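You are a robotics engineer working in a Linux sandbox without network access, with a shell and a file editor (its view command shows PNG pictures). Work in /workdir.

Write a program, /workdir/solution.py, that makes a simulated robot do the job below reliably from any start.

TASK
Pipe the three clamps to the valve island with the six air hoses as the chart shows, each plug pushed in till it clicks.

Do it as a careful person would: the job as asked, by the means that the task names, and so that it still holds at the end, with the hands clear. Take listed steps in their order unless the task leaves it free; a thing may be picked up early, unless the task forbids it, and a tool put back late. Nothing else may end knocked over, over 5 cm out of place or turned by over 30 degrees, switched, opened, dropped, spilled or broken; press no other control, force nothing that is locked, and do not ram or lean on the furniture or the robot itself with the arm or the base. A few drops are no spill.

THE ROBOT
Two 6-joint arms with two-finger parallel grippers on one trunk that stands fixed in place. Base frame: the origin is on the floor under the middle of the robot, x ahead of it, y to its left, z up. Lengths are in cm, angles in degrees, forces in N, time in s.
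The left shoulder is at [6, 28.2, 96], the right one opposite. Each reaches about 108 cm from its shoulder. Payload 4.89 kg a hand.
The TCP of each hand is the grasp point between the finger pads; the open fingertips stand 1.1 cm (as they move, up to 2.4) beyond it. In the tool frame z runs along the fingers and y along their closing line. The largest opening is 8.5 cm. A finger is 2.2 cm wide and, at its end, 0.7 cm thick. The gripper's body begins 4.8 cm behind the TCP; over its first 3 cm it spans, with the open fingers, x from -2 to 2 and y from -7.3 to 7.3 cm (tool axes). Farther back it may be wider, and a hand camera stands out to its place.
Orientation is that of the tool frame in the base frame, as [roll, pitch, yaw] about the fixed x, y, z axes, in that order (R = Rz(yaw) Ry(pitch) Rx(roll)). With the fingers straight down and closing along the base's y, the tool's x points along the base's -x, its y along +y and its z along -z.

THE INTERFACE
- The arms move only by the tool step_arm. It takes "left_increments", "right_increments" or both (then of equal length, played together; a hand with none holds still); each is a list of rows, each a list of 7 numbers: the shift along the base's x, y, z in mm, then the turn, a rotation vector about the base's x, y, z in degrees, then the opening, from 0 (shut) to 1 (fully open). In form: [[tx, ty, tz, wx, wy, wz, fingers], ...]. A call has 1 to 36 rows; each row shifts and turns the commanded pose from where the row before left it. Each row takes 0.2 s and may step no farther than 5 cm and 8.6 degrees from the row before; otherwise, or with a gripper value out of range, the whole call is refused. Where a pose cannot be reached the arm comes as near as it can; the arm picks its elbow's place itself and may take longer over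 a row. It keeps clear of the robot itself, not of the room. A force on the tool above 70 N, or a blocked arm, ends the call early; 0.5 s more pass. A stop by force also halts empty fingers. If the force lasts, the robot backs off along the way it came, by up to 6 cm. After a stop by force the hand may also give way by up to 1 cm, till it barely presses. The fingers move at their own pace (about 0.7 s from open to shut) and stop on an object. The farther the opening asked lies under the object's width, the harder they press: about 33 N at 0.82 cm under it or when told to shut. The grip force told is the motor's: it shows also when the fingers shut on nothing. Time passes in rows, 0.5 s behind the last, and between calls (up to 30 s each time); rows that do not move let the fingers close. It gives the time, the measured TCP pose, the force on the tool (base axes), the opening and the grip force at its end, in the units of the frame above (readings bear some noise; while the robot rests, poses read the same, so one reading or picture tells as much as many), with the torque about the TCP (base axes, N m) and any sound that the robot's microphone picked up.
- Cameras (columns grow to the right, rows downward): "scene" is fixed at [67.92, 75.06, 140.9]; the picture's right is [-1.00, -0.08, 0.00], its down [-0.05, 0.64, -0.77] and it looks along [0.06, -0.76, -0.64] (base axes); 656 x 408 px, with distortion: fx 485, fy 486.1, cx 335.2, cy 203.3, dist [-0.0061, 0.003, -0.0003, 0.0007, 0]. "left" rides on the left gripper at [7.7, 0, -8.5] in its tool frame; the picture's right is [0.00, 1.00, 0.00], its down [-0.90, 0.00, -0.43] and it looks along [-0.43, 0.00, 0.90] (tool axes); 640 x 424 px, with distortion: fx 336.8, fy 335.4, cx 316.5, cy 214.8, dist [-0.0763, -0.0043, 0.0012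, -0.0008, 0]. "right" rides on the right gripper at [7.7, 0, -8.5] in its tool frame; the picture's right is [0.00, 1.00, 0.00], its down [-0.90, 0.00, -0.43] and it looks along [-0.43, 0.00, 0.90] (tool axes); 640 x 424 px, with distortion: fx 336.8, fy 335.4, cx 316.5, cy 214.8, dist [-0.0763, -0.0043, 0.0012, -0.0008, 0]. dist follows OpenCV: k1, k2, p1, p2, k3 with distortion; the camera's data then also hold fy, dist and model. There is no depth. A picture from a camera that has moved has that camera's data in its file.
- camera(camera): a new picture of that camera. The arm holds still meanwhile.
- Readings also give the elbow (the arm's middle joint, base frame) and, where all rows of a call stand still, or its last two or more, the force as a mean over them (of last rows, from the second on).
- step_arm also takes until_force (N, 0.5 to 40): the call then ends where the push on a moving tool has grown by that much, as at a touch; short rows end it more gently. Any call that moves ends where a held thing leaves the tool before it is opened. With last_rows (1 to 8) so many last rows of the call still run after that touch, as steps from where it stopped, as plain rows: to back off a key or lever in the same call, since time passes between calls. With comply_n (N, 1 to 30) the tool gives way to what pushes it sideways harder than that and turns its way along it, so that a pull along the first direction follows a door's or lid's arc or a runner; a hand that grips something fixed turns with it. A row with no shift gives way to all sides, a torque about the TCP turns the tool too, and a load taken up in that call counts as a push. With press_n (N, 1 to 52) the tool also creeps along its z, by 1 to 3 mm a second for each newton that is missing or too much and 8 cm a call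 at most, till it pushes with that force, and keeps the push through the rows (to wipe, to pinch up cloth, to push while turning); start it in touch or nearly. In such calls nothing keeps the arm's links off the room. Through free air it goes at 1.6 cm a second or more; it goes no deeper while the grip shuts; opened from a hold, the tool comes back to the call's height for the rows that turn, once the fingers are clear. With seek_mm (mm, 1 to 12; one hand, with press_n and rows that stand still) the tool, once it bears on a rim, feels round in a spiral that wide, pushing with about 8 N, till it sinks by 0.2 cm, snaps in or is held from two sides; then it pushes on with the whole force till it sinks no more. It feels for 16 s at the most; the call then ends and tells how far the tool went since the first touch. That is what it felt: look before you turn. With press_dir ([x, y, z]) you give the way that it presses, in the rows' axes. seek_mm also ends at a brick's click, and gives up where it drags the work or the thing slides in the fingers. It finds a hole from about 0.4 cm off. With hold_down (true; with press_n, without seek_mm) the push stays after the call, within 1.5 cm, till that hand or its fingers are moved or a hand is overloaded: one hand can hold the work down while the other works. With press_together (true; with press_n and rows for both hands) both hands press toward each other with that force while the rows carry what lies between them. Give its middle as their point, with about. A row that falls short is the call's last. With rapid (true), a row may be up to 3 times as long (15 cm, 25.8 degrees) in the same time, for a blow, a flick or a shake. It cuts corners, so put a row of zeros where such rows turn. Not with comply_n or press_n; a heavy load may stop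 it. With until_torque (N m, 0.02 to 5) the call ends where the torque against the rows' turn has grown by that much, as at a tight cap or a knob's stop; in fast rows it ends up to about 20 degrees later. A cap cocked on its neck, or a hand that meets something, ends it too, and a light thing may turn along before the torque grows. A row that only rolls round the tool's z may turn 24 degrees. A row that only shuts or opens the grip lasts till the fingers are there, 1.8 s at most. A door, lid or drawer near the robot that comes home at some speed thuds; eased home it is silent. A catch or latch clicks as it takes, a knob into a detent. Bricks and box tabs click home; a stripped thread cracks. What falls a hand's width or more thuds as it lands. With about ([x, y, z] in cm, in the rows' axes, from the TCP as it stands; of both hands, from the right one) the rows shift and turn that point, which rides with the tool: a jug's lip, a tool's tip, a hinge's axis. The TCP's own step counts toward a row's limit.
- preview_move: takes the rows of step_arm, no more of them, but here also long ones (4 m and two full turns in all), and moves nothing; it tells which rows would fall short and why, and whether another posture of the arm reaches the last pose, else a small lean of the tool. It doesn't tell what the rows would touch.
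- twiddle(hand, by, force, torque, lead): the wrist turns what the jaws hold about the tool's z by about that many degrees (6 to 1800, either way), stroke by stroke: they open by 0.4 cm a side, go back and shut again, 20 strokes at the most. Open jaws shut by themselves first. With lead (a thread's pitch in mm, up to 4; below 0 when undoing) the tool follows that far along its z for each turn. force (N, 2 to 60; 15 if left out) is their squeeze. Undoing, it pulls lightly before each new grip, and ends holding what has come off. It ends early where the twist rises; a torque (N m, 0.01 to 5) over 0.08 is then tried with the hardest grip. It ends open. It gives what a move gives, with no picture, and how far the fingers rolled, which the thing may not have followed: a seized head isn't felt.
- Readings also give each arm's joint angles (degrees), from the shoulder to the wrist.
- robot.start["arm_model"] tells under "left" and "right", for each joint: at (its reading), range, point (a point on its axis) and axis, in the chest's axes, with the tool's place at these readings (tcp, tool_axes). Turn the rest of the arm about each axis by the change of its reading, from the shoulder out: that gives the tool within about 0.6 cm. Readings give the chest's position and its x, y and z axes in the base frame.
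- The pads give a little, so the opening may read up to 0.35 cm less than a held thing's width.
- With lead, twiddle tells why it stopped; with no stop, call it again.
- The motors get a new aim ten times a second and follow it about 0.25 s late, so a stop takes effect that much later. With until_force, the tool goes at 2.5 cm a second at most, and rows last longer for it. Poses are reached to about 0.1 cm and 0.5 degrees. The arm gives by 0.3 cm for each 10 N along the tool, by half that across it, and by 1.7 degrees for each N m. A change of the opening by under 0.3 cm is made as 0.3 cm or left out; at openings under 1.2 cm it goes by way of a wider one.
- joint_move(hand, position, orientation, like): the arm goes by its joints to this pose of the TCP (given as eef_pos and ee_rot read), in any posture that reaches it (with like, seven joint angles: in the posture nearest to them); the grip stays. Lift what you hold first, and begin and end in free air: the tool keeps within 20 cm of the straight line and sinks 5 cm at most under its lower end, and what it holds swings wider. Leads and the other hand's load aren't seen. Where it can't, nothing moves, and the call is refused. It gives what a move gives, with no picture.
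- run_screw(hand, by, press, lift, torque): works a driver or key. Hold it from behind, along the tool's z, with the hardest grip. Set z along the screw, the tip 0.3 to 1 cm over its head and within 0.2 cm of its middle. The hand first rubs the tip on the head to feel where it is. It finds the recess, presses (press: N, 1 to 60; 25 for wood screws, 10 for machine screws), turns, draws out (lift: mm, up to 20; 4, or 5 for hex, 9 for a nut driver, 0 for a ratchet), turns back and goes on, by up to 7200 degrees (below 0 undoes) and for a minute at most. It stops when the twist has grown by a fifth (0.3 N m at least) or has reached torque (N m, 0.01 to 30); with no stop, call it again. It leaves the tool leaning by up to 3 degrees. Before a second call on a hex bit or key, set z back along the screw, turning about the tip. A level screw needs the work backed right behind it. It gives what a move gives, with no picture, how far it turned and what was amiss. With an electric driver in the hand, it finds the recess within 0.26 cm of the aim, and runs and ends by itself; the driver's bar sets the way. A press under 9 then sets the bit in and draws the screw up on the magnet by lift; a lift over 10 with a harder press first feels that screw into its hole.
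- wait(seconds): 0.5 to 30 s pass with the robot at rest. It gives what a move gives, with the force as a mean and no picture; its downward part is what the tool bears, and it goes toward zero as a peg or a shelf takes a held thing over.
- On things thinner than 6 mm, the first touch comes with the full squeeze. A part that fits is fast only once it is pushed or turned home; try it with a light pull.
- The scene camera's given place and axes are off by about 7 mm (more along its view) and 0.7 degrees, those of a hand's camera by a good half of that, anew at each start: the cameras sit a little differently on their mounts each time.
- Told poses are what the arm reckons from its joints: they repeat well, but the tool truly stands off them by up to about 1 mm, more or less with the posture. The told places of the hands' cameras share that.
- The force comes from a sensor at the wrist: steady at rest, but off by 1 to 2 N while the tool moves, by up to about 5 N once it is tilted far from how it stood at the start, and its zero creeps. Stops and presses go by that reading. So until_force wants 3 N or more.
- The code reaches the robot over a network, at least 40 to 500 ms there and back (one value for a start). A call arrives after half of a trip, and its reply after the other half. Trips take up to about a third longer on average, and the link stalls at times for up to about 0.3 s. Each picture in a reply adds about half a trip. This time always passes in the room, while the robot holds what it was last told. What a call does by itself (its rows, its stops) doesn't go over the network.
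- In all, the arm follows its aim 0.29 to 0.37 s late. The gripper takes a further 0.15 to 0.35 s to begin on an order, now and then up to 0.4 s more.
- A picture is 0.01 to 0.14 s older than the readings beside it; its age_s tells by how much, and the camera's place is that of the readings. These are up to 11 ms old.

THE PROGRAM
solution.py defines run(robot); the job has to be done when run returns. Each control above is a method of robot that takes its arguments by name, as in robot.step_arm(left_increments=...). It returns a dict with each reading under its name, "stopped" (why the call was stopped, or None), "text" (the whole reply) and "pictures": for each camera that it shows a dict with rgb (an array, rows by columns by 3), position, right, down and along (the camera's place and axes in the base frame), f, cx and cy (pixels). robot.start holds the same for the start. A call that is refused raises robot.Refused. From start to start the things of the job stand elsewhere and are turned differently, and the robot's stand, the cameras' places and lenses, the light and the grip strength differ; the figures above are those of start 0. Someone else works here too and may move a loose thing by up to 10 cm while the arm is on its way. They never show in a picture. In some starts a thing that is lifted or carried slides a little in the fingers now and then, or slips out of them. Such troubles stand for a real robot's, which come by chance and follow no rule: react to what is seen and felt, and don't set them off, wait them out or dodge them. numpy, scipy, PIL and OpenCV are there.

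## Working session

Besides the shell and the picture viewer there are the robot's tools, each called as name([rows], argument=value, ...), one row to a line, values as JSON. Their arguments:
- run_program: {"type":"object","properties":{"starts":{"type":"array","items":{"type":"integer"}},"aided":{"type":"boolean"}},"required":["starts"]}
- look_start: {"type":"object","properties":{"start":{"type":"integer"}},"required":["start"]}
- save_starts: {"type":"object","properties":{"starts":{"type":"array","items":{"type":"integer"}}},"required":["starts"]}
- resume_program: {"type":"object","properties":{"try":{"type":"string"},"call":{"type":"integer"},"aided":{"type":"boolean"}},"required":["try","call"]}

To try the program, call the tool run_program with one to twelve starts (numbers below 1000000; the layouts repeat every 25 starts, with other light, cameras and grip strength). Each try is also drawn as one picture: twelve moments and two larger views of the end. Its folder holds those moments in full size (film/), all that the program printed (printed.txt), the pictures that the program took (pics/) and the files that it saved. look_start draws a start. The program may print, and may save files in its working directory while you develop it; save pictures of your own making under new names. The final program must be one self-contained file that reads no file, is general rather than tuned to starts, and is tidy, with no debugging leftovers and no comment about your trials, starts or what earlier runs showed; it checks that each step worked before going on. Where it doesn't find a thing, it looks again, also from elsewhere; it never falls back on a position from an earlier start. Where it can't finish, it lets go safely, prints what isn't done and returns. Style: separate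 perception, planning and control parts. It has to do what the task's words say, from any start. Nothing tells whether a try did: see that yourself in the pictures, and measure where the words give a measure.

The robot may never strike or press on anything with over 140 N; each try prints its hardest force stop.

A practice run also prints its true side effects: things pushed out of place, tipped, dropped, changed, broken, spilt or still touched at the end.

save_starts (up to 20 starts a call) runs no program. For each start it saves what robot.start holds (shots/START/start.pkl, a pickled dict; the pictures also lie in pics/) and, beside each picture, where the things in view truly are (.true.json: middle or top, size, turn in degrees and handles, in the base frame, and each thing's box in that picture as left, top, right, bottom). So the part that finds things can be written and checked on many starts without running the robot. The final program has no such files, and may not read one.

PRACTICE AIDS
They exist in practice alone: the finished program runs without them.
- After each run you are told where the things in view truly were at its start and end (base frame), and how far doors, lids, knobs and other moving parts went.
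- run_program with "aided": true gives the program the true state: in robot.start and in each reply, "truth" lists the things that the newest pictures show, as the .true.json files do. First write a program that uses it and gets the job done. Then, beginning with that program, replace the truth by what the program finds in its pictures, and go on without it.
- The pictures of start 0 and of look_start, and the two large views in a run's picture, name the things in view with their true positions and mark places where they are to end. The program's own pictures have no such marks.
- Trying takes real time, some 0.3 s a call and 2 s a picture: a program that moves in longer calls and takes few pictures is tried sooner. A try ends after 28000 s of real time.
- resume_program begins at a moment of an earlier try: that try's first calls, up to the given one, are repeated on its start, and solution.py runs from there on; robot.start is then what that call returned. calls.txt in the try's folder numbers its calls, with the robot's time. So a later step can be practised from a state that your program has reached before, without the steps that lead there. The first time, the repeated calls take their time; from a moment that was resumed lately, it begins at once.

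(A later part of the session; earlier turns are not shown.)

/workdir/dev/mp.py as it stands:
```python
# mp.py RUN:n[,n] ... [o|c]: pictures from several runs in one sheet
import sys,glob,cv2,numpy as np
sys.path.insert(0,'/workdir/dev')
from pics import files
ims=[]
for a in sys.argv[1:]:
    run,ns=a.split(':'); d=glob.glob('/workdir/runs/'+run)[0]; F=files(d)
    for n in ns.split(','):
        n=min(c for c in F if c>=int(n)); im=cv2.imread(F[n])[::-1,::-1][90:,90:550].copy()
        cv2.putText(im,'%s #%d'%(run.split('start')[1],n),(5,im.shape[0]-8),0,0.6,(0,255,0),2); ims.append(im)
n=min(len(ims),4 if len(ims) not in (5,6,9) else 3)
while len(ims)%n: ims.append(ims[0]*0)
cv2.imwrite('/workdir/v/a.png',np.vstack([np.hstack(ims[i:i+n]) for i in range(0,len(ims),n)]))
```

run_program(starts=[146,149,154,157,159,160,163,164,166,168,172,173])

```text
start 146: the program ran to its end; ended at 609 s after 243 calls; force stops 0; side effects: none; picture: runs/030_start146/film.png
truly, at the start (base frame, cm): blue air hose middle [71.3, 19.9, 74.3]; blue hose plug middle [82.2, 26.2, 74.7], turned -71.0 degrees; blue hose plug middle [83.7, 21.6, 74.7], turned -71.0 degrees; red air hose middle [65.5, -2.2, 74.6]; red hose plug middle [74.3, 7.0, 74.7], turned -54.0 degrees; red hose plug middle [76.8, 3.0, 74.7], turned -55.0 degrees; red air hose middle [72.6, 4.0, 74.9]; red hose plug middle [83.8, -0.9, 74.7], turned -121.0 degrees; red hose plug middle [81.3, -5.0, 74.7], turned -121.0 degrees; blue air hose middle [66.4, -5.2, 74.6]; blue hose plug middle [78.0, -10.6, 74.8], turned -126.0 degrees; blue hose plug middle [74.5, -14.5, 74.7], turned -128.0 degrees; red air hose middle [67.2, -28.8, 74.3]; red hose plug middle [79.0, -24.3, 74.7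], turned -80.0 degrees; red hose plug middle [79.8, -29.0, 74.7], turned -80.0 degrees; blue air hose middle [60.1, -40.1, 74.3]
truly, at the end (base frame, cm): blue air hose middle [76.1, 7.5, 76.3]; blue hose plug middle [87.5, 17.6, 78.0], turned -90.0 degrees; blue hose plug middle [87.5, -2.0, 78.0], turned -90.0 degrees; red air hose middle [76.1, 4.0, 76.1]; red hose plug middle [87.5, 13.4, 78.0], turned -89.0 degrees; red hose plug middle [87.5, -5.9, 78.0], turned -92.0 degrees; red air hose middle [77.6, -11.6, 76.2]; red hose plug middle [87.5, 2.0, 78.0], turned -90.0 degrees; red hose plug middle [87.5, -25.6, 78.0], turned -91.0 degrees; blue air hose middle [77.5, -7.6, 76.8]; blue hose plug middle [87.5, 6.0, 78.0], turned -90.0 degrees; blue hose plug middle [87.5, -21.4, 78.0], turned -90.0 degrees; red air hose middle [76.7, -25.2, 76.0]; red hose plug middle [87.5, -14.0, 78.0], turned -90.0 degrees; red hose plug middle [87.5, -36.6, 78.0], turned -90.0 degrees; blue air hose middle [76.5, -21.1, 76.4]
PRINT All six hoses are fitted as the chart shows. | real 1108 cpu 29 calls 243

start 149: the program ran to its end; ended at 678 s after 284 calls; force stops 0; side effects: none; picture: runs/030_start149/film.png
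truly, at the start (base frame, cm): blue air hose middle [59.0, 30.3, 74.3]; blue hose plug middle [69.5, 37.3, 74.7], turned -70.0 degrees; blue hose plug middle [71.3, 32.8, 74.8], turned -67.0 degrees; red air hose middle [67.5, 28.8, 74.4]; red hose plug middle [79.6, 25.2, 74.7], turned -117.0 degrees; red hose plug middle [77.4, 21.2, 74.7], turned -118.0 degrees; red air hose middle [65.2, 15.6, 74.3]; red hose plug middle [77.8, 16.8, 74.7], turned -96.0 degrees; red hose plug middle [77.3, 12.0, 74.7], turned -96.0 degrees; blue air hose middle [59.9, -0.9, 74.4]; blue hose plug middle [72.4, 0.1, 74.7], turned -95.0 degrees; blue hose plug middle [72.0, -3.8, 74.7], turned -95.0 degrees; red air hose middle [50.1, -3.6, 74.1]; red hose plug middle [62.5, -1.6, 74.7], turned -91.0 degrees; red hose plug middle [62.3, -6.3, 74.7], turned -92.0 degrees; blue air hose middle [65.2, -23.4, 74.3]
truly, at the end (base frame, cm): blue air hose middle [71.2, 22.8, 76.0]; blue hose plug middle [82.5, 32.6, 78.0], turned -90.0 degrees; blue hose plug middle [82.5, 13.0, 78.0], turned -90.0 degrees; red air hose middle [71.3, 19.4, 76.2]; red hose plug middle [82.5, 28.4, 78.0], turned -89.0 degrees; red hose plug middle [82.6, 9.0, 78.0], turned -90.0 degrees; red air hose middle [72.9, 4.5, 76.4]; red hose plug middle [82.6, 17.0, 78.0], turned -90.0 degrees; red hose plug middle [82.5, -10.6, 78.0], turned -91.0 degrees; blue air hose middle [72.6, 6.8, 76.3]; blue hose plug middle [82.6, 21.0, 78.0], turned -89.0 degrees; blue hose plug middle [82.5, -6.4, 78.0], turned -91.0 degrees; red air hose middle [71.6, -9.4, 76.6]; red hose plug middle [82.5, 1.0, 78.0], turned -90.0 degrees; red hose plug middle [82.5, -21.6, 78.0], turned -90.0 degrees; blue air hose middle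 [71.7, -6.8, 76.2]
PRINT Looking again: the fingers missed a blue plug and closed to 0.55 | PRINT Looking again: the fingers missed a blue plug and closed to 0.55 | PRINT All six hoses are fitted as the chart shows. | real 1338 cpu 36 calls 284

start 154: the program ran to its end; ended at 593 s after 249 calls; force stops 0; side effects: none; picture: runs/030_start154/film.png
truly, at the start (base frame, cm): blue air hose middle [67.8, 35.2, 74.3]; blue hose plug middle [80.3, 36.7, 74.7], turned -94.0 degrees; blue hose plug middle [79.9, 31.9, 74.7], turned -94.0 degrees; red air hose middle [67.9, 20.8, 74.5]; red hose plug middle [80.1, 24.2, 74.7], turned -84.0 degrees; red hose plug middle [80.4, 19.0, 74.8], turned -90.0 degrees; red air hose middle [72.8, 18.1, 74.4]; red hose plug middle [84.3, 13.2, 74.7], turned -125.0 degrees; red hose plug middle [81.8, 9.1, 74.7], turned -122.0 degrees; blue air hose middle [62.4, -0.8, 74.5]; blue hose plug middle [73.3, 5.0, 74.7], turned -73.0 degrees; blue hose plug middle [74.9, 0.9, 74.8], turned -74.0 degrees; red air hose middle [65.9, -5.5, 74.4]; red hose plug middle [77.7, -10.7, 74.7], turned -121.0 degrees; red hose plug middle [74.0, -14.8, 74.8], turned -127.0 degrees; blue air hose middle [72.4, -13.7, 74.3]
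truly, at the end (base frame, cm): blue air hose middle [76.2, 21.8, 76.3]; blue hose plug middle [87.6, 32.6, 78.0], turned -90.0 degrees; blue hose plug middle [87.6, 13.0, 78.0], turned -90.0 degrees; red air hose middle [76.3, 19.6, 76.2]; red hose plug middle [87.6, 28.4, 78.0], turned -90.0 degrees; red hose plug middle [87.6, 9.0, 78.0], turned -90.0 degrees; red air hose middle [77.5, 3.3, 76.4]; red hose plug middle [87.5, 16.9, 78.0], turned -88.0 degrees; red hose plug middle [87.5, -10.6, 78.0], turned -91.0 degrees; blue air hose middle [79.9, 7.2, 77.8]; blue hose plug middle [87.6, 21.0, 78.0], turned 90.0 degrees; blue hose plug middle [87.5, -6.4, 78.0], turned 90.0 degrees; red air hose middle [76.6, -9.5, 76.3]; red hose plug middle [87.5, 1.0, 78.0], turned -90.0 degrees; red hose plug middle [87.5, -21.6, 78.0], turned -91.0 degrees; blue air hose middle [76.8, -7.0, 76.1]
PRINT All six hoses are fitted as the chart shows. | real 1296 cpu 30 calls 249

start 157: the program ran to its end; ended at 665 s after 255 calls; force stops 0; side effects: none; picture: runs/030_start157/film.png
truly, at the start (base frame, cm): blue air hose middle [64.3, 43.7, 74.3]; blue hose plug middle [76.7, 41.8, 74.7], turned -110.0 degrees; blue hose plug middle [75.1, 37.3, 74.7], turned -110.0 degrees; red air hose middle [62.1, 25.9, 74.3]; red hose plug middle [74.3, 29.1, 74.7], turned -87.0 degrees; red hose plug middle [74.6, 24.3, 74.7], turned -87.0 degrees; red air hose middle [58.6, 14.1, 74.3]; red hose plug middle [71.1, 15.6, 74.7], turned -94.0 degrees; red hose plug middle [70.8, 10.9, 74.7], turned -94.0 degrees; blue air hose middle [66.7, 4.0, 74.3]; blue hose plug middle [78.3, 8.8, 74.7], turned -79.0 degrees; blue hose plug middle [79.3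, 4.0, 74.7], turned -79.0 degrees; red air hose middle [61.7, -4.7, 74.3]; red hose plug middle [74.2, -3.5, 74.7], turned -96.0 degrees; red hose plug middle [73.7, -8.3, 74.7], turned -96.0 degrees; blue air hose middle [50.2, -15.2, 74.1]
truly, at the end (base frame, cm): blue air hose middle [71.2, 27.6, 76.3]; blue hose plug middle [82.6, 37.6, 78.0], turned -90.0 degrees; blue hose plug middle [82.6, 18.0, 78.0], turned -90.0 degrees; red air hose middle [71.2, 23.7, 75.9]; red hose plug middle [82.6, 33.4, 78.0], turned -90.0 degrees; red hose plug middle [82.6, 14.0, 78.0], turned -90.0 degrees; red air hose middle [72.6, 8.2, 76.4]; red hose plug middle [82.6, 22.0, 78.0], turned -90.0 degrees; red hose plug middle [82.5, -5.6, 78.0], turned -90.0 degrees; blue air hose middle [72.6, 12.3, 76.1]; blue hose plug middle [82.6, 26.0, 78.0], turned -89.0 degrees; blue hose plug middle [82.5, -1.4, 78.0], turned -90.0 degrees; red air hose middle [71.6, -5.2, 76.1]; red hose plug middle [82.5, 6.0, 78.0], turned -90.0 degrees; red hose plug middle [82.5, -16.6, 78.0], turned -90.0 degrees; blue air hose middle [71.5, -1.1, 76.3]
PRINT Looking again: the fingers missed a red plug and closed to 0.36  | PRINT All six hoses are fitted as the chart shows. | real 1231 cpu 31 calls 255

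start 159: the program ran to its end; ended at 614 s after 255 calls; force stops 0; side effects: none; picture: runs/030_start159/film.png
truly, at the start (base frame, cm): blue air hose middle [59.7, 34.8, 74.3]; blue hose plug middle [72.0, 37.2, 74.7], turned -90.0 degrees; blue hose plug middle [72.0, 32.4, 74.7], turned -90.0 degrees; red air hose middle [60.6, 21.9, 74.3]; red hose plug middle [73.3, 23.0, 74.7], turned -93.0 degrees; red hose plug middle [72.5, 18.4, 74.7], turned -98.0 degrees; red air hose middle [64.5, 13.5, 74.3]; red hose plug middle [77.1, 11.7, 74.7], turned -110.0 degrees; red hose plug middle [75.2, 7.4, 74.7], turned -108.0 degrees; blue air hose middle [61.6, -1.7, 74.3]; blue hose plug middle [73.6, 2.2, 74.7], turned -83.0 degrees; blue hose plug middle [74.1, -2.6, 74.7], turned -83.0 degrees; red air hose middle [63.2, -14.0, 74.3]; red hose plug middle [73.7, -7.1, 74.7], turned -68.0 degrees; red hose plug middle [75.5, -11.5, 74.7], turned -68.0 degrees; blue air hose middle [74.4, -28.2, 74.3]
truly, at the end (base frame, cm): blue air hose middle [71.2, 22.7, 76.2]; blue hose plug middle [82.6, 32.6, 78.0], turned -90.0 degrees; blue hose plug middle [82.6, 13.0, 78.0], turned -90.0 degrees; red air hose middle [71.2, 18.7, 76.1]; red hose plug middle [82.6, 28.4, 78.0], turned -90.0 degrees; red hose plug middle [82.6, 9.0, 78.0], turned -90.0 degrees; red air hose middle [72.8, 3.9, 76.2]; red hose plug middle [82.6, 17.0, 78.0], turned -90.0 degrees; red hose plug middle [82.5, -10.6, 78.0], turned -91.0 degrees; blue air hose middle [72.6, 6.5, 76.2]; blue hose plug middle [82.6, 21.0, 78.0], turned -90.0 degrees; blue hose plug middle [82.5, -6.4, 78.0], turned -90.0 degrees; red air hose middle [71.7, -10.5, 75.9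]; red hose plug middle [82.5, 1.0, 78.0], turned -90.0 degrees; red hose plug middle [82.5, -21.6, 78.0], turned -91.0 degrees; blue air hose middle [71.6, -6.0, 76.1]
PRINT Looking again: a red plug has slipped out of the fingers | PRINT Looking again: the fingers missed a blue plug and closed to 0.00 | PRINT All six hoses are fitted as the chart shows. | real 1137 cpu 28 calls 255

start 160: the program ran to its end; ended at 612 s after 260 calls; force stops 0; side effects: none; picture: runs/030_start160/film.png
truly, at the start (base frame, cm): blue air hose middle [54.4, 31.1, 74.3]; blue hose plug middle [65.4, 37.2, 74.7], turned -72.0 degrees; blue hose plug middle [66.9, 32.6, 74.7], turned -72.0 degrees; red air hose middle [54.3, 23.8, 74.6]; red hose plug middle [66.6, 25.3, 74.7], turned -91.0 degrees; red hose plug middle [66.5, 23.6, 74.7], turned -83.0 degrees; red air hose middle [53.1, 17.6, 74.5]; red hose plug middle [65.2, 18.0, 74.7], turned -101.0 degrees; red hose plug middle [65.4, 13.5, 74.7], turned -97.0 degrees; blue air hose middle [60.1, 12.2, 74.4]; blue hose plug middle [71.8, 14.5, 74.7], turned -93.0 degrees; blue hose plug middle [72.9, 9.0, 74.7], turned -95.0 degrees; red air hose middle [58.7, 0.5, 74.3]; red hose plug middle [71.1, 2.9, 74.7], turned -90.0 degrees; red hose plug middle [71.1, -1.9, 74.7], turned -90.0 degrees; blue air hose middle [51.0, -13.2, 74.3]
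truly, at the end (base frame, cm): blue air hose middle [66.2, 27.7, 76.3]; blue hose plug middle [77.6, 37.6, 78.0], turned -90.0 degrees; blue hose plug middle [77.6, 18.0, 78.0], turned -90.0 degrees; red air hose middle [66.2, 23.9, 76.0]; red hose plug middle [77.6, 33.4, 78.0], turned -90.0 degrees; red hose plug middle [77.6, 14.0, 78.0], turned -90.0 degrees; red air hose middle [67.6, 8.2, 76.2]; red hose plug middle [77.6, 22.0, 78.0], turned -90.0 degrees; red hose plug middle [77.5, -5.6, 78.0], turned -91.0 degrees; blue air hose middle [67.6, 12.3, 76.2]; blue hose plug middle [77.5, 26.0, 78.0], turned -89.0 degrees; blue hose plug middle [77.5, -1.4, 78.0], turned -90.0 degrees; red air hose middle [66.7, -5.3, 75.9]; red hose plug middle [77.5, 6.0, 78.0], turned -89.0 degrees; red hose plug middle [77.5, -16.6, 78.0], turned -90.0 degrees; blue air hose middle [66.5, -1.1, 76.3]
PRINT Looking again: a red plug has slipped out of the fingers | PRINT Looking again: a red plug did not go in | PRINT All six hoses are fitted as the chart shows. | real 1238 cpu 30 calls 260

start 163: the program ran to its end; ended at 611 s after 238 calls; force stops 0; side effects: none; picture: runs/030_start163/film.png
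truly, at the start (base frame, cm): blue air hose middle [63.7, 15.7, 74.5]; blue hose plug middle [71.9, 25.8, 74.8], turned -50.0 degrees; blue hose plug middle [75.6, 20.1, 74.8], turned -59.0 degrees; red air hose middle [65.9, 13.1, 74.6]; red hose plug middle [78.8, 12.6, 74.7], turned -103.0 degrees; red hose plug middle [76.8, 7.1, 74.7], turned -107.0 degrees; red air hose middle [63.4, 3.1, 74.3]; red hose plug middle [75.8, 1.0, 74.7], turned -111.0 degrees; red hose plug middle [74.1, -3.5, 74.7], turned -111.0 degrees; blue air hose middle [61.0, -9.7, 75.5]; blue hose plug middle [72.8, -7.9, 74.8], turned -96.0 degrees; blue hose plug middle [72.3, -12.8, 74.7], turned -96.0 degrees; red air hose middle [50.2, -14.9, 74.1]; red hose plug middle [62.3, -11.2, 74.8], turned -84.0 degrees; red hose plug middle [62.6, -16.2, 74.7], turned -85.0 degrees; blue air hose middle [65.7, -25.8, 74.3]
truly, at the end (base frame, cm): blue air hose middle [71.2, 11.9, 76.4]; blue hose plug middle [82.6, 22.6, 78.0], turned -90.0 degrees; blue hose plug middle [82.6, 3.0, 78.0], turned -90.0 degrees; red air hose middle [71.4, 9.7, 76.3]; red hose plug middle [82.6, 18.4, 78.0], turned -90.0 degrees; red hose plug middle [82.5, -1.0, 78.0], turned -90.0 degrees; red air hose middle [72.7, -6.4, 76.9]; red hose plug middle [82.5, 7.0, 78.0], turned -90.0 degrees; red hose plug middle [82.5, -20.6, 78.0], turned -91.0 degrees; blue air hose middle [72.8, -3.4, 76.8]; blue hose plug middle [82.5, 11.0, 78.0], turned -89.0 degrees; blue hose plug middle [82.5, -16.4, 78.0], turned -90.0 degrees; red air hose middle [71.9, -18.8, 76.8]; red hose plug middle [82.5, -9.0, 78.0], turned -90.0 degrees; red hose plug middle [82.5, -31.6, 78.0], turned -90.0 degrees; blue air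 hose middle [71.5, -16.8, 77.4]
PRINT All six hoses are fitted as the chart shows. | real 1281 cpu 31 calls 238

start 164: the program ran to its end; ended at 628 s after 241 calls; force stops 0; side effects: none; picture: runs/030_start164/film.png
truly, at the start (base frame, cm): blue air hose middle [67.5, 33.0, 74.3]; blue hose plug middle [79.3, 37.5, 74.7], turned -80.0 degrees; blue hose plug middle [80.1, 32.7, 74.7], turned -80.0 degrees; red air hose middle [64.4, 24.3, 74.5]; red hose plug middle [76.8, 26.1, 74.7], turned -91.0 degrees; red hose plug middle [76.6, 22.9, 74.7], turned -88.0 degrees; red air hose middle [66.7, 19.5, 74.6]; red hose plug middle [76.2, 12.7, 74.9], turned 65.0 degrees; red hose plug middle [75.1, 10.5, 74.7], turned 36.0 degrees; blue air hose middle [58.9, -1.2, 74.3]; blue hose plug middle [69.8, 4.6, 74.7], turned -78.0 degrees; blue hose plug middle [71.7, 0.0, 74.7], turned -74.0 degrees; red air hose middle [56.7, -5.4, 74.5]; red hose plug middle [68.9, -8.3, 74.7], turned -110.0 degrees; red hose plug middle [67.4, -11.5, 74.7], turned -110.0 degrees; blue air hose middle [63.8, -14.6, 74.3]
truly, at the end (base frame, cm): blue air hose middle [71.6, 20.9, 76.2]; blue hose plug middle [82.6, 32.6, 78.0], turned -90.0 degrees; blue hose plug middle [82.5, 13.0, 78.0], turned -89.0 degrees; red air hose middle [72.6, 16.3, 76.2]; red hose plug middle [82.5, 28.3, 78.0], turned -89.0 degrees; red hose plug middle [82.6, 9.0, 78.0], turned -90.0 degrees; red air hose middle [72.9, 3.8, 76.2]; red hose plug middle [82.5, -10.5, 78.0], turned 88.0 degrees; red hose plug middle [82.6, 17.0, 78.0], turned 90.0 degrees; blue air hose middle [72.5, 7.3, 76.5]; blue hose plug middle [82.6, 21.0, 78.0], turned -90.0 degrees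; blue hose plug middle [82.5, -6.4, 78.0], turned -90.0 degrees; red air hose middle [71.6, -10.1, 76.2]; red hose plug middle [82.5, 1.0, 78.0], turned -90.0 degrees; red hose plug middle [82.5, -21.6, 78.0], turned -90.0 degrees; blue air hose middle [71.5, -6.5, 76.3]
PRINT All six hoses are fitted as the chart shows. | real 1307 cpu 28 calls 241

start 166: the program ran to its end; ended at 631 s after 260 calls; force stops 0; side effects: none; picture: runs/030_start166/film.png
truly, at the start (base frame, cm): blue air hose middle [62.8, 27.1, 74.3]; blue hose plug middle [75.0, 24.0, 74.7], turned -115.0 degrees; blue hose plug middle [73.0, 19.6, 74.7], turned -115.0 degrees; red air hose middle [71.7, 4.1, 74.3]; red hose plug middle [79.9, 13.3, 74.7], turned -58.0 degrees; red hose plug middle [83.4, 9.4, 74.7], turned -53.0 degrees; red air hose middle [71.0, -5.0, 74.7]; red hose plug middle [82.7, -1.0, 74.7], turned 113.0 degrees; red hose plug middle [82.5, -6.3, 74.8], turned 77.0 degrees; blue air hose middle [69.6, -10.3, 74.3]; blue hose plug middle [82.1, -8.5, 74.7], turned -93.0 degrees; blue hose plug middle [81.8, -13.3, 74.7], turned -93.0 degrees; red air hose middle [70.7, -30.8, 74.6]; red hose plug middle [77.8, -20.6, 74.8], turned -48.0 degrees; red hose plug middle [81.5, -23.9, 74.8], turned -49.0 degrees; blue air hose middle [73.9, -29.0, 74.3]
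truly, at the end (base frame, cm): blue air hose middle [76.1, 12.6, 76.2]; blue hose plug middle [87.5, 22.6, 78.0], turned -90.0 degrees; blue hose plug middle [87.5, 3.0, 78.0], turned -90.0 degrees; red air hose middle [76.2, 8.8, 75.9]; red hose plug middle [87.5, 18.4, 78.0], turned -90.0 degrees; red hose plug middle [87.5, -1.0, 78.0], turned -90.0 degrees; red air hose middle [77.6, -6.9, 76.2]; red hose plug middle [87.5, -20.6, 78.0], turned 89.0 degrees; red hose plug middle [87.5, 7.0, 78.0], turned 91.0 degrees; blue air hose middle [77.5, -3.0, 76.3]; blue hose plug middle [87.5, 11.0, 78.0], turned -90.0 degrees; blue hose plug middle [87.5, -16.4, 78.0], turned -90.0 degrees; red air hose middle [76.8, -19.6, 76.6]; red hose plug middle [87.6, -31.6, 78.0], turned 90.0 degrees; red hose plug middle [87.6, -9.0, 78.0], turned 90.0 degrees; blue air hose middle [76.5, -17.1, 76.4]
PRINT Looking again: something lies under the fingers | PRINT All six hoses are fitted as the chart shows. | real 1287 cpu 34 calls 260

start 168: the program ran to its end; ended at 673 s after 269 calls; force stops 0; side effects: none; picture: runs/030_start168/film.png
truly, at the start (base frame, cm): blue air hose middle [64.4, 38.7, 74.3]; blue hose plug middle [76.0, 33.9, 74.7], turned -124.0 degrees; blue hose plug middle [73.4, 29.9, 74.7], turned -124.0 degrees; red air hose middle [67.2, 20.1, 74.3]; red hose plug middle [79.6, 21.6, 74.7], turned -94.0 degrees; red hose plug middle [79.3, 16.9, 74.7], turned -94.0 degrees; red air hose middle [60.0, 7.2, 74.5]; red hose plug middle [71.6, 11.6, 74.7], turned -78.0 degrees; red hose plug middle [72.0, 9.4, 74.7], turned -69.0 degrees; blue air hose middle [59.4, 0.2, 74.5]; blue hose plug middle [71.4, 1.9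, 74.7], turned -94.0 degrees; blue hose plug middle [72.1, -2.3, 74.7], turned -93.0 degrees; red air hose middle [65.3, -15.5, 74.3]; red hose plug middle [77.2, -11.7, 74.7], turned -84.0 degrees; red hose plug middle [77.8, -16.5, 74.7], turned -84.0 degrees; blue air hose middle [70.8, -27.6, 74.3]
truly, at the end (base frame, cm): blue air hose middle [71.2, 22.6, 76.2]; blue hose plug middle [82.5, 32.6, 78.0], turned -90.0 degrees; blue hose plug middle [82.6, 13.0, 78.0], turned -90.0 degrees; red air hose middle [71.2, 18.8, 75.8]; red hose plug middle [82.6, 28.4, 78.0], turned -90.0 degrees; red hose plug middle [82.5, 9.0, 78.0], turned -90.0 degrees; red air hose middle [72.6, 3.1, 76.3]; red hose plug middle [82.6, 17.0, 78.0], turned -90.0 degrees; red hose plug middle [82.5, -10.6, 78.0], turned -90.0 degrees; blue air hose middle [72.5, 7.2, 76.2]; blue hose plug middle [82.5, 20.9, 78.0], turned -89.0 degrees; blue hose plug middle [82.5, -6.4, 78.0], turned -92.0 degrees; red air hose middle [71.9, -9.4, 76.3]; red hose plug middle [82.5, 1.0, 78.0], turned -90.0 degrees; red hose plug middle [82.5, -21.6, 78.0], turned -91.0 degrees; blue air hose middle [71.6, -6.8, 76.1]
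PRINT Looking again: something lies under the fingers | PRINT All six hoses are fitted as the chart shows. | real 1296 cpu 31 calls 269

start 172: the program ran to its end; ended at 573 s after 234 calls; force stops 0; side effects: none; picture: runs/030_start172/film.png
truly, at the start (base frame, cm): blue air hose middle [66.4, 37.0, 74.3]; blue hose plug middle [78.6, 33.9, 74.7], turned -115.0 degrees; blue hose plug middle [76.5, 29.5, 74.7], turned -115.0 degrees; red air hose middle [66.1, 18.4, 74.3]; red hose plug middle [78.7, 17.5, 74.7], turned -105.0 degrees; red hose plug middle [77.4, 12.9, 74.7], turned -105.0 degrees; red air hose middle [65.4, -0.9, 74.9]; red hose plug middle [75.3, 6.7, 74.7], turned -63.0 degrees; red hose plug middle [77.4, 2.4, 74.7], turned -63.0 degrees; blue air hose middle [58.3, -0.2, 74.3]; blue hose plug middle [70.6, -2.6, 74.7], turned -112.0 degrees; blue hose plug middle [68.8, -7.1, 74.7], turned -112.0 degrees; red air hose middle [65.6, -14.8, 74.3]; red hose plug middle [78.2, -15.3, 74.7], turned -104.0 degrees; red hose plug middle [77.1, -20.0, 74.7], turned -104.0 degrees; blue air hose middle [54.9, -27.0, 74.3]
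truly, at the end (base frame, cm): blue air hose middle [71.2, 17.8, 76.2]; blue hose plug middle [82.6, 27.6, 78.0], turned -90.0 degrees; blue hose plug middle [82.6, 8.0, 78.0], turned -90.0 degrees; red air hose middle [71.3, 14.4, 76.1]; red hose plug middle [82.6, 23.4, 78.0], turned -90.0 degrees; red hose plug middle [82.5, 4.0, 78.0], turned -90.0 degrees; red air hose middle [72.7, -0.9, 76.6]; red hose plug middle [82.5, 12.0, 78.0], turned -90.0 degrees; red hose plug middle [82.5, -15.6, 78.0], turned -90.0 degrees; blue air hose middle [72.7, 1.5, 76.4]; blue hose plug middle [82.6, 16.0, 78.0], turned -90.0 degrees; blue hose plug middle [82.5, -11.4, 78.0], turned -90.0 degrees; red air hose middle [71.7, -14.8, 76.1]; red hose plug middle [82.5, -4.0, 78.0], turned -90.0 degrees; red hose plug middle [82.5, -26.6, 78.0], turned -90.0 degrees; blue air hose middle [71.5, -11.0, 76.6]
PRINT All six hoses are fitted as the chart shows. | real 1095 cpu 28 calls 234

start 173: the program ran to its end; ended at 614 s after 250 calls; force stops 0; side effects: none; picture: runs/030_start173/film.png
truly, at the start (base frame, cm): blue air hose middle [65.0, 37.3, 74.3]; blue hose plug middle [77.2, 40.4, 74.7], turned -86.0 degrees; blue hose plug middle [77.5, 35.6, 74.7], turned -87.0 degrees; red air hose middle [63.6, 19.3, 74.3]; red hose plug middle [71.5, 27.9, 74.7], turned -57.0 degrees; red hose plug middle [73.7, 27.4, 74.7], turned -43.0 degrees; red air hose middle [66.0, 15.7, 74.6]; red hose plug middle [78.5, 14.5, 74.7], turned -101.0 degrees; red hose plug middle [77.8, 12.6, 74.7], turned -96.0 degrees; blue air hose middle [65.0, -2.0, 74.3]; blue hose plug middle [74.9, 5.7, 74.7], turned -63.0 degrees; blue hose plug middle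 [77.2, 1.5, 74.7], turned -64.0 degrees; red air hose middle [66.6, -15.3, 74.3]; red hose plug middle [74.7, -5.9, 74.7], turned -54.0 degrees; red hose plug middle [78.3, -10.2, 74.7], turned -59.0 degrees; blue air hose middle [60.3, -17.6, 74.7]
truly, at the end (base frame, cm): blue air hose middle [71.4, 26.3, 76.4]; blue hose plug middle [82.6, 37.6, 78.0], turned -90.0 degrees; blue hose plug middle [82.5, 18.0, 78.0], turned -90.0 degrees; red air hose middle [71.2, 24.1, 76.1]; red hose plug middle [82.6, 33.4, 78.0], turned -90.0 degrees; red hose plug middle [82.5, 14.0, 78.0], turned -90.0 degrees; red air hose middle [72.8, 8.8, 76.2]; red hose plug middle [82.6, 22.0, 78.0], turned -90.0 degrees; red hose plug middle [82.5, -5.6, 78.0], turned -91.0 degrees; blue air hose middle [72.6, 11.5, 76.2]; blue hose plug middle [82.6, 26.0, 78.0], turned -89.0 degrees; blue hose plug middle [82.5, -1.4, 78.0], turned -90.0 degrees; red air hose middle [71.7, -5.7, 76.1]; red hose plug middle [82.5, 6.0, 78.0], turned -90.0 degrees; red hose plug middle [82.5, -16.6, 78.0], turned -90.0 degrees; blue air hose middle [75.5, -1.2, 78.0]
PRINT Looking again: a red plug did not go in | PRINT All six hoses are fitted as the chart shows. | real 1208 cpu 27 calls 250
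```

View /workdir/runs/030_start154/film.png

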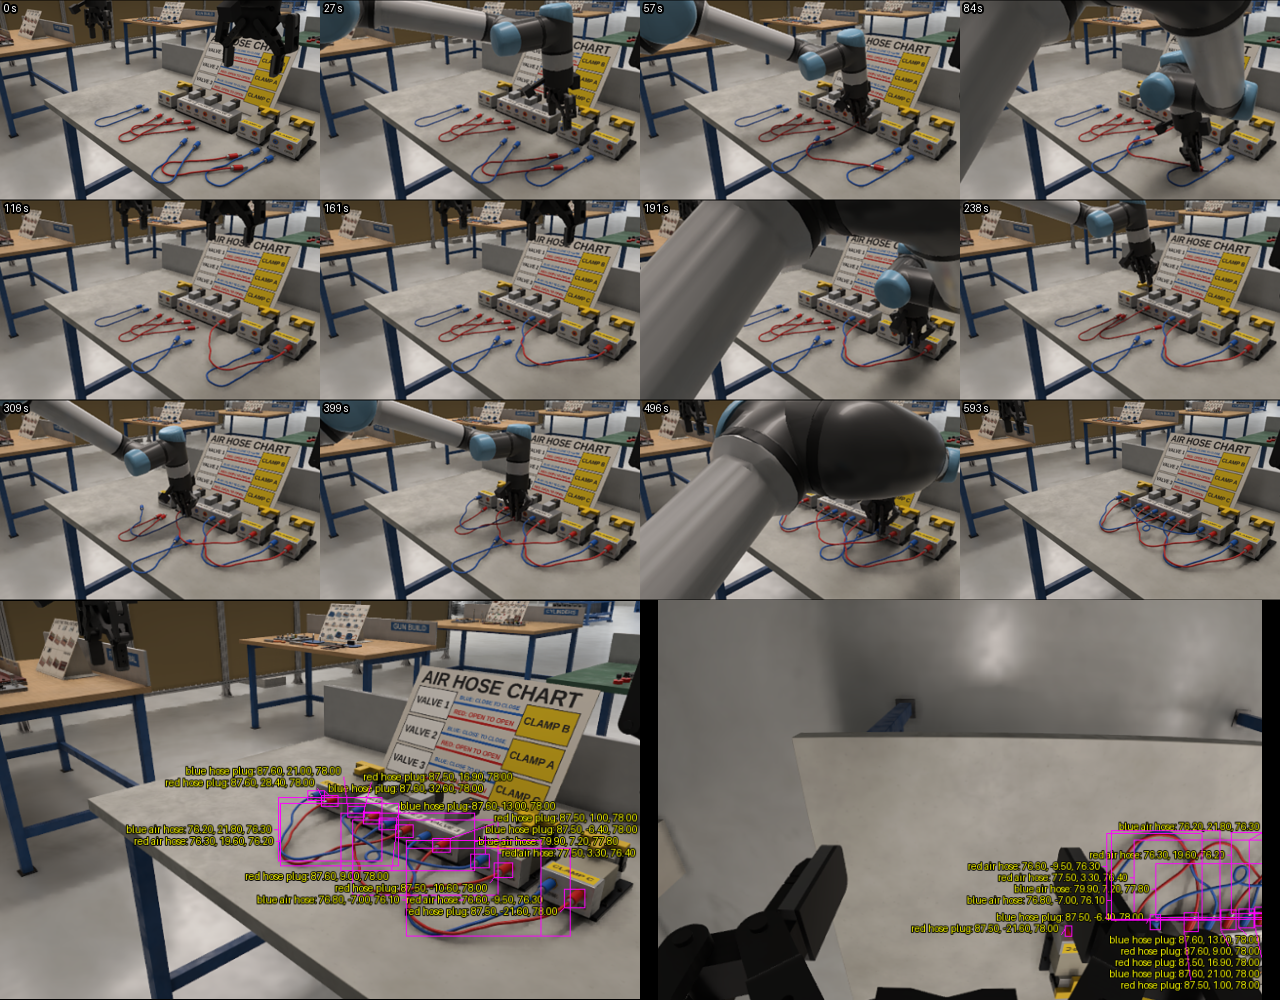

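```bash
cd /workdir && python3 dev/mp.py 030_start154:241,242 030_start173:242,243 2>&1; python3 dev/brief.py '030_*' | cut -c1-220 | head -90; ls runs/030_start154 runs/030_start154/film; tail -12 runs/030_start154/log.txt | cut -c1-150
```

```text
===== 030_start146  chart ok bench 73.98 real 1108 cpu 29 calls 243
.7.11.3.9.5.1
#119 2 b(-13.6,-4.6,h-66) 2 c4.39 haul1.33 HAUL@(-14,10)by(-10,6) l0 o1.8 z3.49 GUARD 
#131 2 b(-16.1,-1.8,h-86) 2 c1.99 haul0.87 HAUL@(-16,4)by(-8,-9) r0 o1.3 z2.45 .4.0
#175 2 b(-24.6,-10.1,h-91) 2 c0.71 l0 o2.5 z2.50 SLIDE-3.4/1.0 held p-0 s1.00 0.16,-0.04,0.00 ok0.5 held p-0 s0.96 0.21,0.11,0.01 room0.68 SNAP .8.6.10
#242 seats !! DONE n12 -0.17..-0.05 
===== 030_start149  chart ok bench 74.00 real 1338 cpu 36 calls 284
.9.3.5
#74 11 r(-1.6,19.4,h9) 1 c0.00 l15 o2.7 z2.75 BACK1.5 held p1 s0.88 -0.06,0.06,-0.00 room0.64 NOSNAP SNAP 
#91 4 b(-11.0,22.5,h45) 4 c0.42 l0 o2.5 z2.50 SLIDE3.4/1.0 !! the fingers missed a blue plug and closed to 0.55 cm 
#103 4 b(-13.0,20.3,h46) 4 c0.62 l0 o2.5 z2.50 SLIDE3.4/1.0 !! the fingers missed a blue plug and closed to 0.55 cm 
#115 4 b(-15.2,18.5,h53) 4 c0.58 l0 o2.5 z2.50 SLIDE3.4/1.0 held p-0 s0.96 -0.12,-0.12,-0.03 ok0.8 held p-0 s0.88 -0.16,0.06,-0.02 room0.84 SNAP .0.2.8.11
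#198 7 r(-14.3,-6.9,h65) 7 c0.00 l15 o2.7 z2.75 BACK1.9 held p-0 s0.96 -0.03,0.07,-0.01 room0.59 SNAP .6
#231 0 b(-4.6,-27.2,h-50) 10 nogrip nogrip nogrip haul0.74 HAUL@(-9,-23)by(-2,7) r0 o1.3 z2.45 
#243 0 b(-2.5,-20.4,h-27) 10 nogrip nogrip nogrip haul0.50 HAUL@(-7,-18)by(-7,2) r0 o1.3 z2.45 
#255 0 b(-2.0,-24.7,h-44) 10 nogrip nogrip nogrip haul0.38 HAUL@(-5,-22)by(-6,3) r0 o1.3 z2.45 
#267 0 b(-3.2,-24.3,h-42) 10 c0.56 r15 o2.7 z2.75 held p1 s0.83 0.00,0.17,0.02 room1.07 SNAP 
#283 seats !! DONE n12 -0.15..-0.06 
===== 030_start154  chart ok bench 74.01 real 1296 cpu 30 calls 249
#23 7 r(-11.1,-15.8,h-32) 7 c0.49 l15 o2.5 z2.70 SLIDE-3.4/1.0 BACK3.8 held p-0 s0.96 -0.05,0.00,-0.00 ok0.5 held p0 s0.96 -0.05,0.04,-0.01 room0.51 SNAP 
#43 8 r(-15.1,-20.2,h-71) 11 c0.00 r15 o2.7 z2.75 BACK1.8 held p0 s0.96 0.03,-0.02,-0.00 room0.63 SNAP .6
#76 2 b(-3.1,-24.0,h-38) 10 c0.05 r15 o2.7 z2.75 BACK1.5 held p-0 s0.96 0.06,-0.03,-0.00 room1.20 SNAP .3.9.4.0
#157 6 r(-8.3,17.1,h12) 5 c0.57 l0 o2.5 z2.50 SLIDE-3.4/1.0 BACK3.8 held p-0 s0.83 0.05,0.07,-0.01 ok0.6 held p0 s0.83 0.12,-0.00,-0.00 room0.67 SNAP 
#177 11 r(-2.7,22.1,h16) 1 c0.00 l15 o2.7 z2.75 BACK1.5 held p0 s0.88 -0.07,-0.00,-0.01 room0.52 SNAP 
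#194 1 b(-14.8,-1.7,h-9) 8 c0.36 r0 o2.5 z2.50 SLIDE3.4/1.0 held p-1 s0.96 -0.19,0.01,-0.03 ok0.7 GUARD UNHOOK held p0 s1.00 -0.23,-0.01,-0.01 room0.72 SNAP 
#215 4 b(-3.1,-5.6,h17) 2 nogrip nogrip nogrip haul2.60 HAUL@(-9,-8)by(-15,-0) r0 o1.3 z2.45 GUARD SNAG 
#229 4 b(-10.0,-0.9,h77) 2 c0.36 l0 o2.5 z2.50 SLIDE3.4/1.0 held p-0 s0.96 -0.02,-0.05,-0.01 ok1.0 held p-0 s0.96 -0.02,0.04,-0.01 room1.00 SNAP 
#248 seats !! DONE n12 -0.13..-0.07 
===== 030_start157  chart ok bench 73.85 real 1231 cpu 31 calls 255
.5.1.2.8.7.11
#119 6 r(-12.9,5.2,h-4) 3 c1.99 haul0.44 HAUL@(-18,6)by(-7,-0) l0 o1.3 z2.45 
#131 6 r(-17.8,6.7,h11) 3 c0.46 l0 o2.5 z2.50 SLIDE-4.9/1.0 BACK1.0 GUARD !! the fingers missed a red plug and closed to 0.36 cm 
#144 6 r(-18.5,6.9,h15) 3 c0.80 l15 o2.7 z2.75 BACK0.7 held p-0 s0.92 0.26,0.15,0.02 room1.34 SNAP 
#161 9 r(-14.2,-1.5,h-62) 9 c4.78 haul0.89 HAUL@(-18,6)by(-6,6) l0 o1.3 z2.45 
#173 9 r(-24.4,3.4,h-101) 9 c0.00 l15 o2.7 z2.75 held p0 s0.92 0.05,0.11,0.00 room0.74 seek[1.02,0.13,-0.06] NOSNAP SNAP .6.10.4.0
#254 seats !! DONE n12 -0.11..-0.06 
===== 030_start159  chart ok bench 73.99 real 1137 cpu 28 calls 255
.8
#39 1 b(-8.0,-1.1,h38) 2 c0.05 l15 o2.7 z2.75 BACK1.3 held p-0 s0.96 -0.03,-0.03,-0.01 room0.97 SNAP .7
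#72 10 r(-7.0,-17.4,h-33) 11 c0.00 r15 o2.7 z2.75 GUARD !! a red plug has slipped out of the fingers 
#83 10 r(-5.6,-16.6,h-32) 11 c0.48 r0 o2.5 z2.50 SLIDE-4.9/1.0 held p0 s0.92 0.01,0.09,-0.00 ok0.5 held p-0 s0.92 -0.03,0.10,-0.01 room0.53 SNAP .3.9
#134 7 r(-11.4,12.9,h-8) 5 c0.00 l15 o2.7 z2.75 BACK0.8 held p-0 s0.92 -0.05,-0.04,-0.00 room0.61 SNAP .1.4.0
#199 5 b(2.9,-32.6,h-8) 6 nogrip nogrip nogrip haul0.94 HAUL@(-3,-32)by(-7,-0) r0 o1.3 z2.45 
#211 5 b(-3.3,-32.0,h-2) 6 c1.06 r25 o2.7 z2.79 held p-0 s0.83 -0.00,0.10,0.01 room1.13 SNAP 
#227 4 b(-6.5,-28.9,h-41) 10 c1.16 r15 o2.7 z2.75 !! the fingers missed a blue plug and closed to 0.00 cm 
#237 4 b(-6.1,-24.5,h-55) 10 c0.10 r15 o2.7 z2.75 BACK1.0 held p0 s0.92 -0.03,0.08,-0.00 room1.06 SNAP 
#254 seats !! DONE n12 -0.18..-0.07 
===== 030_start160  chart ok bench 73.98 real 1238 cpu 30 calls 260
.11.7.3
#74 6 r(-13.4,-0.1,h-18) 9 c0.55 r0 o2.5 z2.50 SLIDE-3.4/1.0 BACK3.5 held p-2 s0.83 0.78,-0.31,0.18 REGRIP1.4 held p-1 s0.79 0.29,-0.11,-0.01 room1.03 seek[1.05,0.06,0.34] SNAP .8
#114 5 b(-3.3,3.0,h19) 2 c0.00 l15 o2.7 z2.75 BACK1.5 held p0 s0.96 -0.02,0.05,-0.00 room0.60 SNAP .4.0.1
#179 11 r(-11.6,-1.0,h-53) 5 c0.00 l15 o2.7 z2.75 GUARD !! a red plug has slipped out of the fingers 
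#190 11 r(-11.0,-1.2,h-61) 5 c0.37 l0 o2.5 z2.50 SLIDE3.4/1.0 held p-1 s0.88 -0.04,0.04,-0.02 ok0.9 held p26 s0.96 -0.41,0.02,-0.28 room0.74 BADHOLD t-27 PUTDOWN(-9,4)h0 !! a red plug did not go in .5
#223 1 b(-15.7,-21.5,h-2) 6 c0.49 l0 o2.5 z2.50 SLIDE-3.4/1.0 BACK4.0 held p-0 s0.96 -0.02,0.04,-0.01 ok0.4 held p0 s0.96 0.01,0.03,-0.00 room0.43 SNAP .10
#259 seats !! DONE n12 -0.14..-0.08 
===== 030_start163  chart ok bench 73.99 real 1281 cpu 31 calls 238
.9.3.4.0
#87 10 r(-6.1,9.5,h4) 5 c4.85 haul0.79 HAUL@(-21,9)by(-4,14) r0 o1.3 z2.45 
#99 10 r(-11.3,17.4,h-31) 5 c0.64 l0 o2.5 z2.50 SLIDE4.9/0.0 held p-0 s1.00 -0.58,0.30,-0.04 ok0.3 held p-0 s0.96 -0.61,0.04,-0.03 room0.34 SNAP 
#118 9 r(-2.7,21.6,h10) 1 c0.00 l15 o2.7 z2.75 BACK1.5 held p-0 s0.96 -0.06,0.04,-0.01 room0.48 SNAP 
#135 3 b(-11.2,-8.2,h-7) 8 c0.38 r0 o2.5 z2.50 SLIDE3.4/1.0 held p-0 s0.96 -0.08,-0.12,-0.01 ok0.8 held p0 s0.96 -0.06,-0.11,-0.01 room0.84 SNAP .2.6.10
#202 7 r(-16.3,-13.0,h-40) 11 c0.60 r0 o2.5 z2.50 SLIDE4.9/0.0 held p-0 s0.92 -0.08,-0.06,-0.01 ok0.9 held p-0 s0.83 -0.07,-0.13,-0.01 room0.82 SNAP 
#221 11 r(-11.2,3.9,h58) 7 c0.35 r15 o2.7 z2.75 held p-0 s0.96 0.03,-0.12,-0.01 room0.67 SNAP 
#237 seats !! DONE n12 -0.16..-0.07 
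===== 030_start164  chart ok bench 74.00 real 1307 cpu 28 calls 241
#23 10 r(-7.7,7.3,h-26) 9 c0.39 r0 o2.5 z2.50 SLIDE3.4/1.0 held p1 s0.92 0.07,0.11,0.02 ok1.0 held p1 s0.79 0.05,0.17,0.02 room1.04 NOSNAP SNAP 
#44 9 r(-11.4,-20.7,h-101) 3 c0.05 l15 o2.7 z2.75 BACK1.9 held p-14 s0.79 0.33,0.10,0.06 room1.27 NOSNAP SNAP .4.0.5.1
#127 0 b(-12.0,-4.2,h2) 2 c0.36 l0 o2.5 z2.50 SLIDE3.4/1.0 held p-0 s0.88 -0.05,0.03,-0.02 ok0.9 held p0 s0.88 -0.08,0.08,-0.01 room0.83 SNAP .8
#162 1 b(-8.6,-26.0,h-39) 6 c0.41 r0 o2.5 z2.50 SLIDE3.4/1.0 held p-0 s1.00 -0.48,0.48,-0.04 ok0.3 held p0 s1.00 -0.61,0.14,-0.03 room0.34 SNAP 
#181 3 b(-11.5,-26.4,h-67) 10 c0.00 r15 o2.7 z2.75 held p0 s0.96 0.05,0.16,0.00 room0.69 NOSNAP SNAP SNAG SNAG SNAG .7
#221 6 r(-13.8,-19.2,h-54) 11 c0.62 r0 o2.5 z2.50 SLIDE4.9/0.0 held p-0 s0.75 0.01,0.08,-0.01 ok0.8 held p-0 s0.96 0.06,0.14,-0.00 room0.95 SNAP 
#240 seats !! DONE n12 -0.12..-0.07 
===== 030_start166  chart ok bench 74.02 real 1287 cpu 34 calls 260
.9.3
#55 11 r(-5.4,13.7,h37) 5 c1.30 haul0.45 r15 o2.7 z2.75 !! something lies under the fingers 
#63 11 r(-5.4,13.7,h38) 5 c2.72 haul0.48 HAUL@(-14,7)by(-9,2) l0 o1.3 z2.45 
#75 11 r(-12.8,14.2,h27) 5 c0.58 r15 o2.5 z2.70 SLIDE-3.4/1.0 BACK3.9 held p-0 s0.83 0.21,0.20,0.01 ok0.7 held p-0 s0.96 0.28,0.05,0.01 room0.73 SNAP .1.8.2.6.10.4.0
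#207 10 r(-12.9,-15.0,h0) 7 c0.36 r0 o2.5 z2.50 SLIDE3.4/1.0 held p-2 s0.96 -0.94,0.01,-0.16 REGRIP-0.0 held p-0 s0.83 -0.41,0.06,-0.12 room0.32 SNAP 
#229 8 r(-4.0,-14.8,h-17) 11 nogrip nogrip nogrip haul2.28 HAUL@(-12,-12)by(-12,3) r0 o1.3 z2.45 GUARD SNAG .11
#259 seats !! DONE n12 -0.13..-0.07 
===== 030_start168  chart ok bench 74.00 real 1296 cpu 31 calls 269
.5.1.8.2.7.11
#119 3 b(-0.7,-31.8,h-7) 6 nogrip nogrip nogrip haul0.46 HAUL@(-6,-31)by(-7,-0) r0 o1.3 z2.45 
#131 3 b(-6.6,-31.3,h5) 6 c0.41 r0 o2.5 z2.50 SLIDE-3.4/1.0 held p-0 s1.00 -0.08,-0.00,-0.02 ok0.4 held p0 s0.96 -0.03,0.03,-0.01 room0.47 SNAP 
#150 5 b(-7.9,-28.9,h-42) 10 c0.13 r15 o2.7 z2.75 held p0 s1.00 -0.37,0.02,-0.03 room0.14 
#164 seats n8 -0.16..0.54 
#164 5 PRESS 10 r15 o2.6 z6.00 SNAP 
#175 6 r(-10.9,5.2,h52) 9 c0.53 r0 o2.5 z2.50 SLIDE-3.4/1.0 BACK2.9 held p-1 s0.92 0.17,0.17,-0.01 ok0.8 held p-0 s1.00 0.22,0.05,-0.01 room0.74 SNAP 
#195 7 r(-12.9,7.0,h57) 3 c1.74 haul1.18 l0 o2.5 z2.50 SLIDE-3.4/1.0 BACK4.9 !! something lies under the fingers 
#203 7 r(-12.9,7.0,h61) 3 c2.57 haul1.14 HAUL@(-18,-2)by(-3,-6) l0 o1.3 z2.45 
runs/030_start154:
calls.txt
film
film.png
log.pkl
log.txt
pics
printed.txt
snap.pkl
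solution.py

runs/030_start154/film:
00_0s.png
01_27s.png
02_57s.png
03_84s.png
04_116s.png
05_161s.png
06_191s.png
07_238s.png
08_309s.png
09_399s.png
10_496s.png
11_593s.png
NOTE g-0.08
NOTE g-0.08
NOTE g-0.07
NOTE g-0.10
NOTE g-0.11
NOTE g-0.11
NOTE g-0.11
NOTE g-0.07
NOTE g-0.13
PRINT All six hoses are fitted as the chart shows.
  #249 t593(4) lr n11     
real 1296 cpu 30 calls 249
```

```bash
cd /workdir && python3 dev/mp.py 030_start154:247,248 030_start173:248,249; python3 dev/brief.py '030_start173' | cut -c1-220
```

```text
===== 030_start173  chart ok bench 74.08 real 1208 cpu 27 calls 250
.8.2.7
#71 6 r(-2.6,-18.4,h-20) 11 c0.00 r15 o2.7 z2.75 BACK1.5 held p0 s0.96 0.05,0.14,0.00 room0.69 SNAP 
#88 10 r(-6.1,2.4,h-7) 9 c0.51 l0 o2.5 z2.50 SLIDE-3.4/1.0 held p-0 s0.96 0.17,0.10,-0.00 ok0.6 held p-0 s0.88 0.17,0.09,-0.00 room0.60 SNAP 
#107 8 r(-2.7,5.5,h-1) 3 c0.00 l15 o2.7 z2.75 BACK1.5 held p0 s0.88 -0.08,0.15,-0.01 room0.44 SNAP 
#124 4 b(-13.1,-32.3,h-32) 6 c0.00 l15 o2.7 z2.75 held p1 s0.88 0.06,0.16,0.03 room0.73 seek[1.08,0.12,-0.08] SNAP .10.4.0
#189 11 r(-10.2,16.8,h46) 5 c0.54 l0 o2.5 z2.50 SLIDE4.9/0.0 held p-1 s1.00 -1.13,-1.20,-0.29 REGRIP-0.7 held p2 s0.92 -1.27,0.07,-0.18 room-0.55 BADHOLD t-2 PUTDOWN(-8,4)h0 !! a red plug did not go in 
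#209 11 r(-10.0,4.9,h-46) 5 raised 0.5 c0.36 l0 o2.5 z2.97 SLIDE3.2/1.0 held p-20 s0.71 -0.42,0.39,0.14 REGRIP0.1 held p0 s0.71 -0.06,0.15,-0.02 room0.66 seek[0.87,0.1,0.17] SNAP 
#232 9 r(-3.2,22.3,h27) 1 c0.00 l15 o2.7 z2.75 BACK1.5 held p0 s0.83 -0.05,0.09,-0.01 room0.62 SNAP 
#249 seats !! DONE n12 -0.20..-0.13 
```

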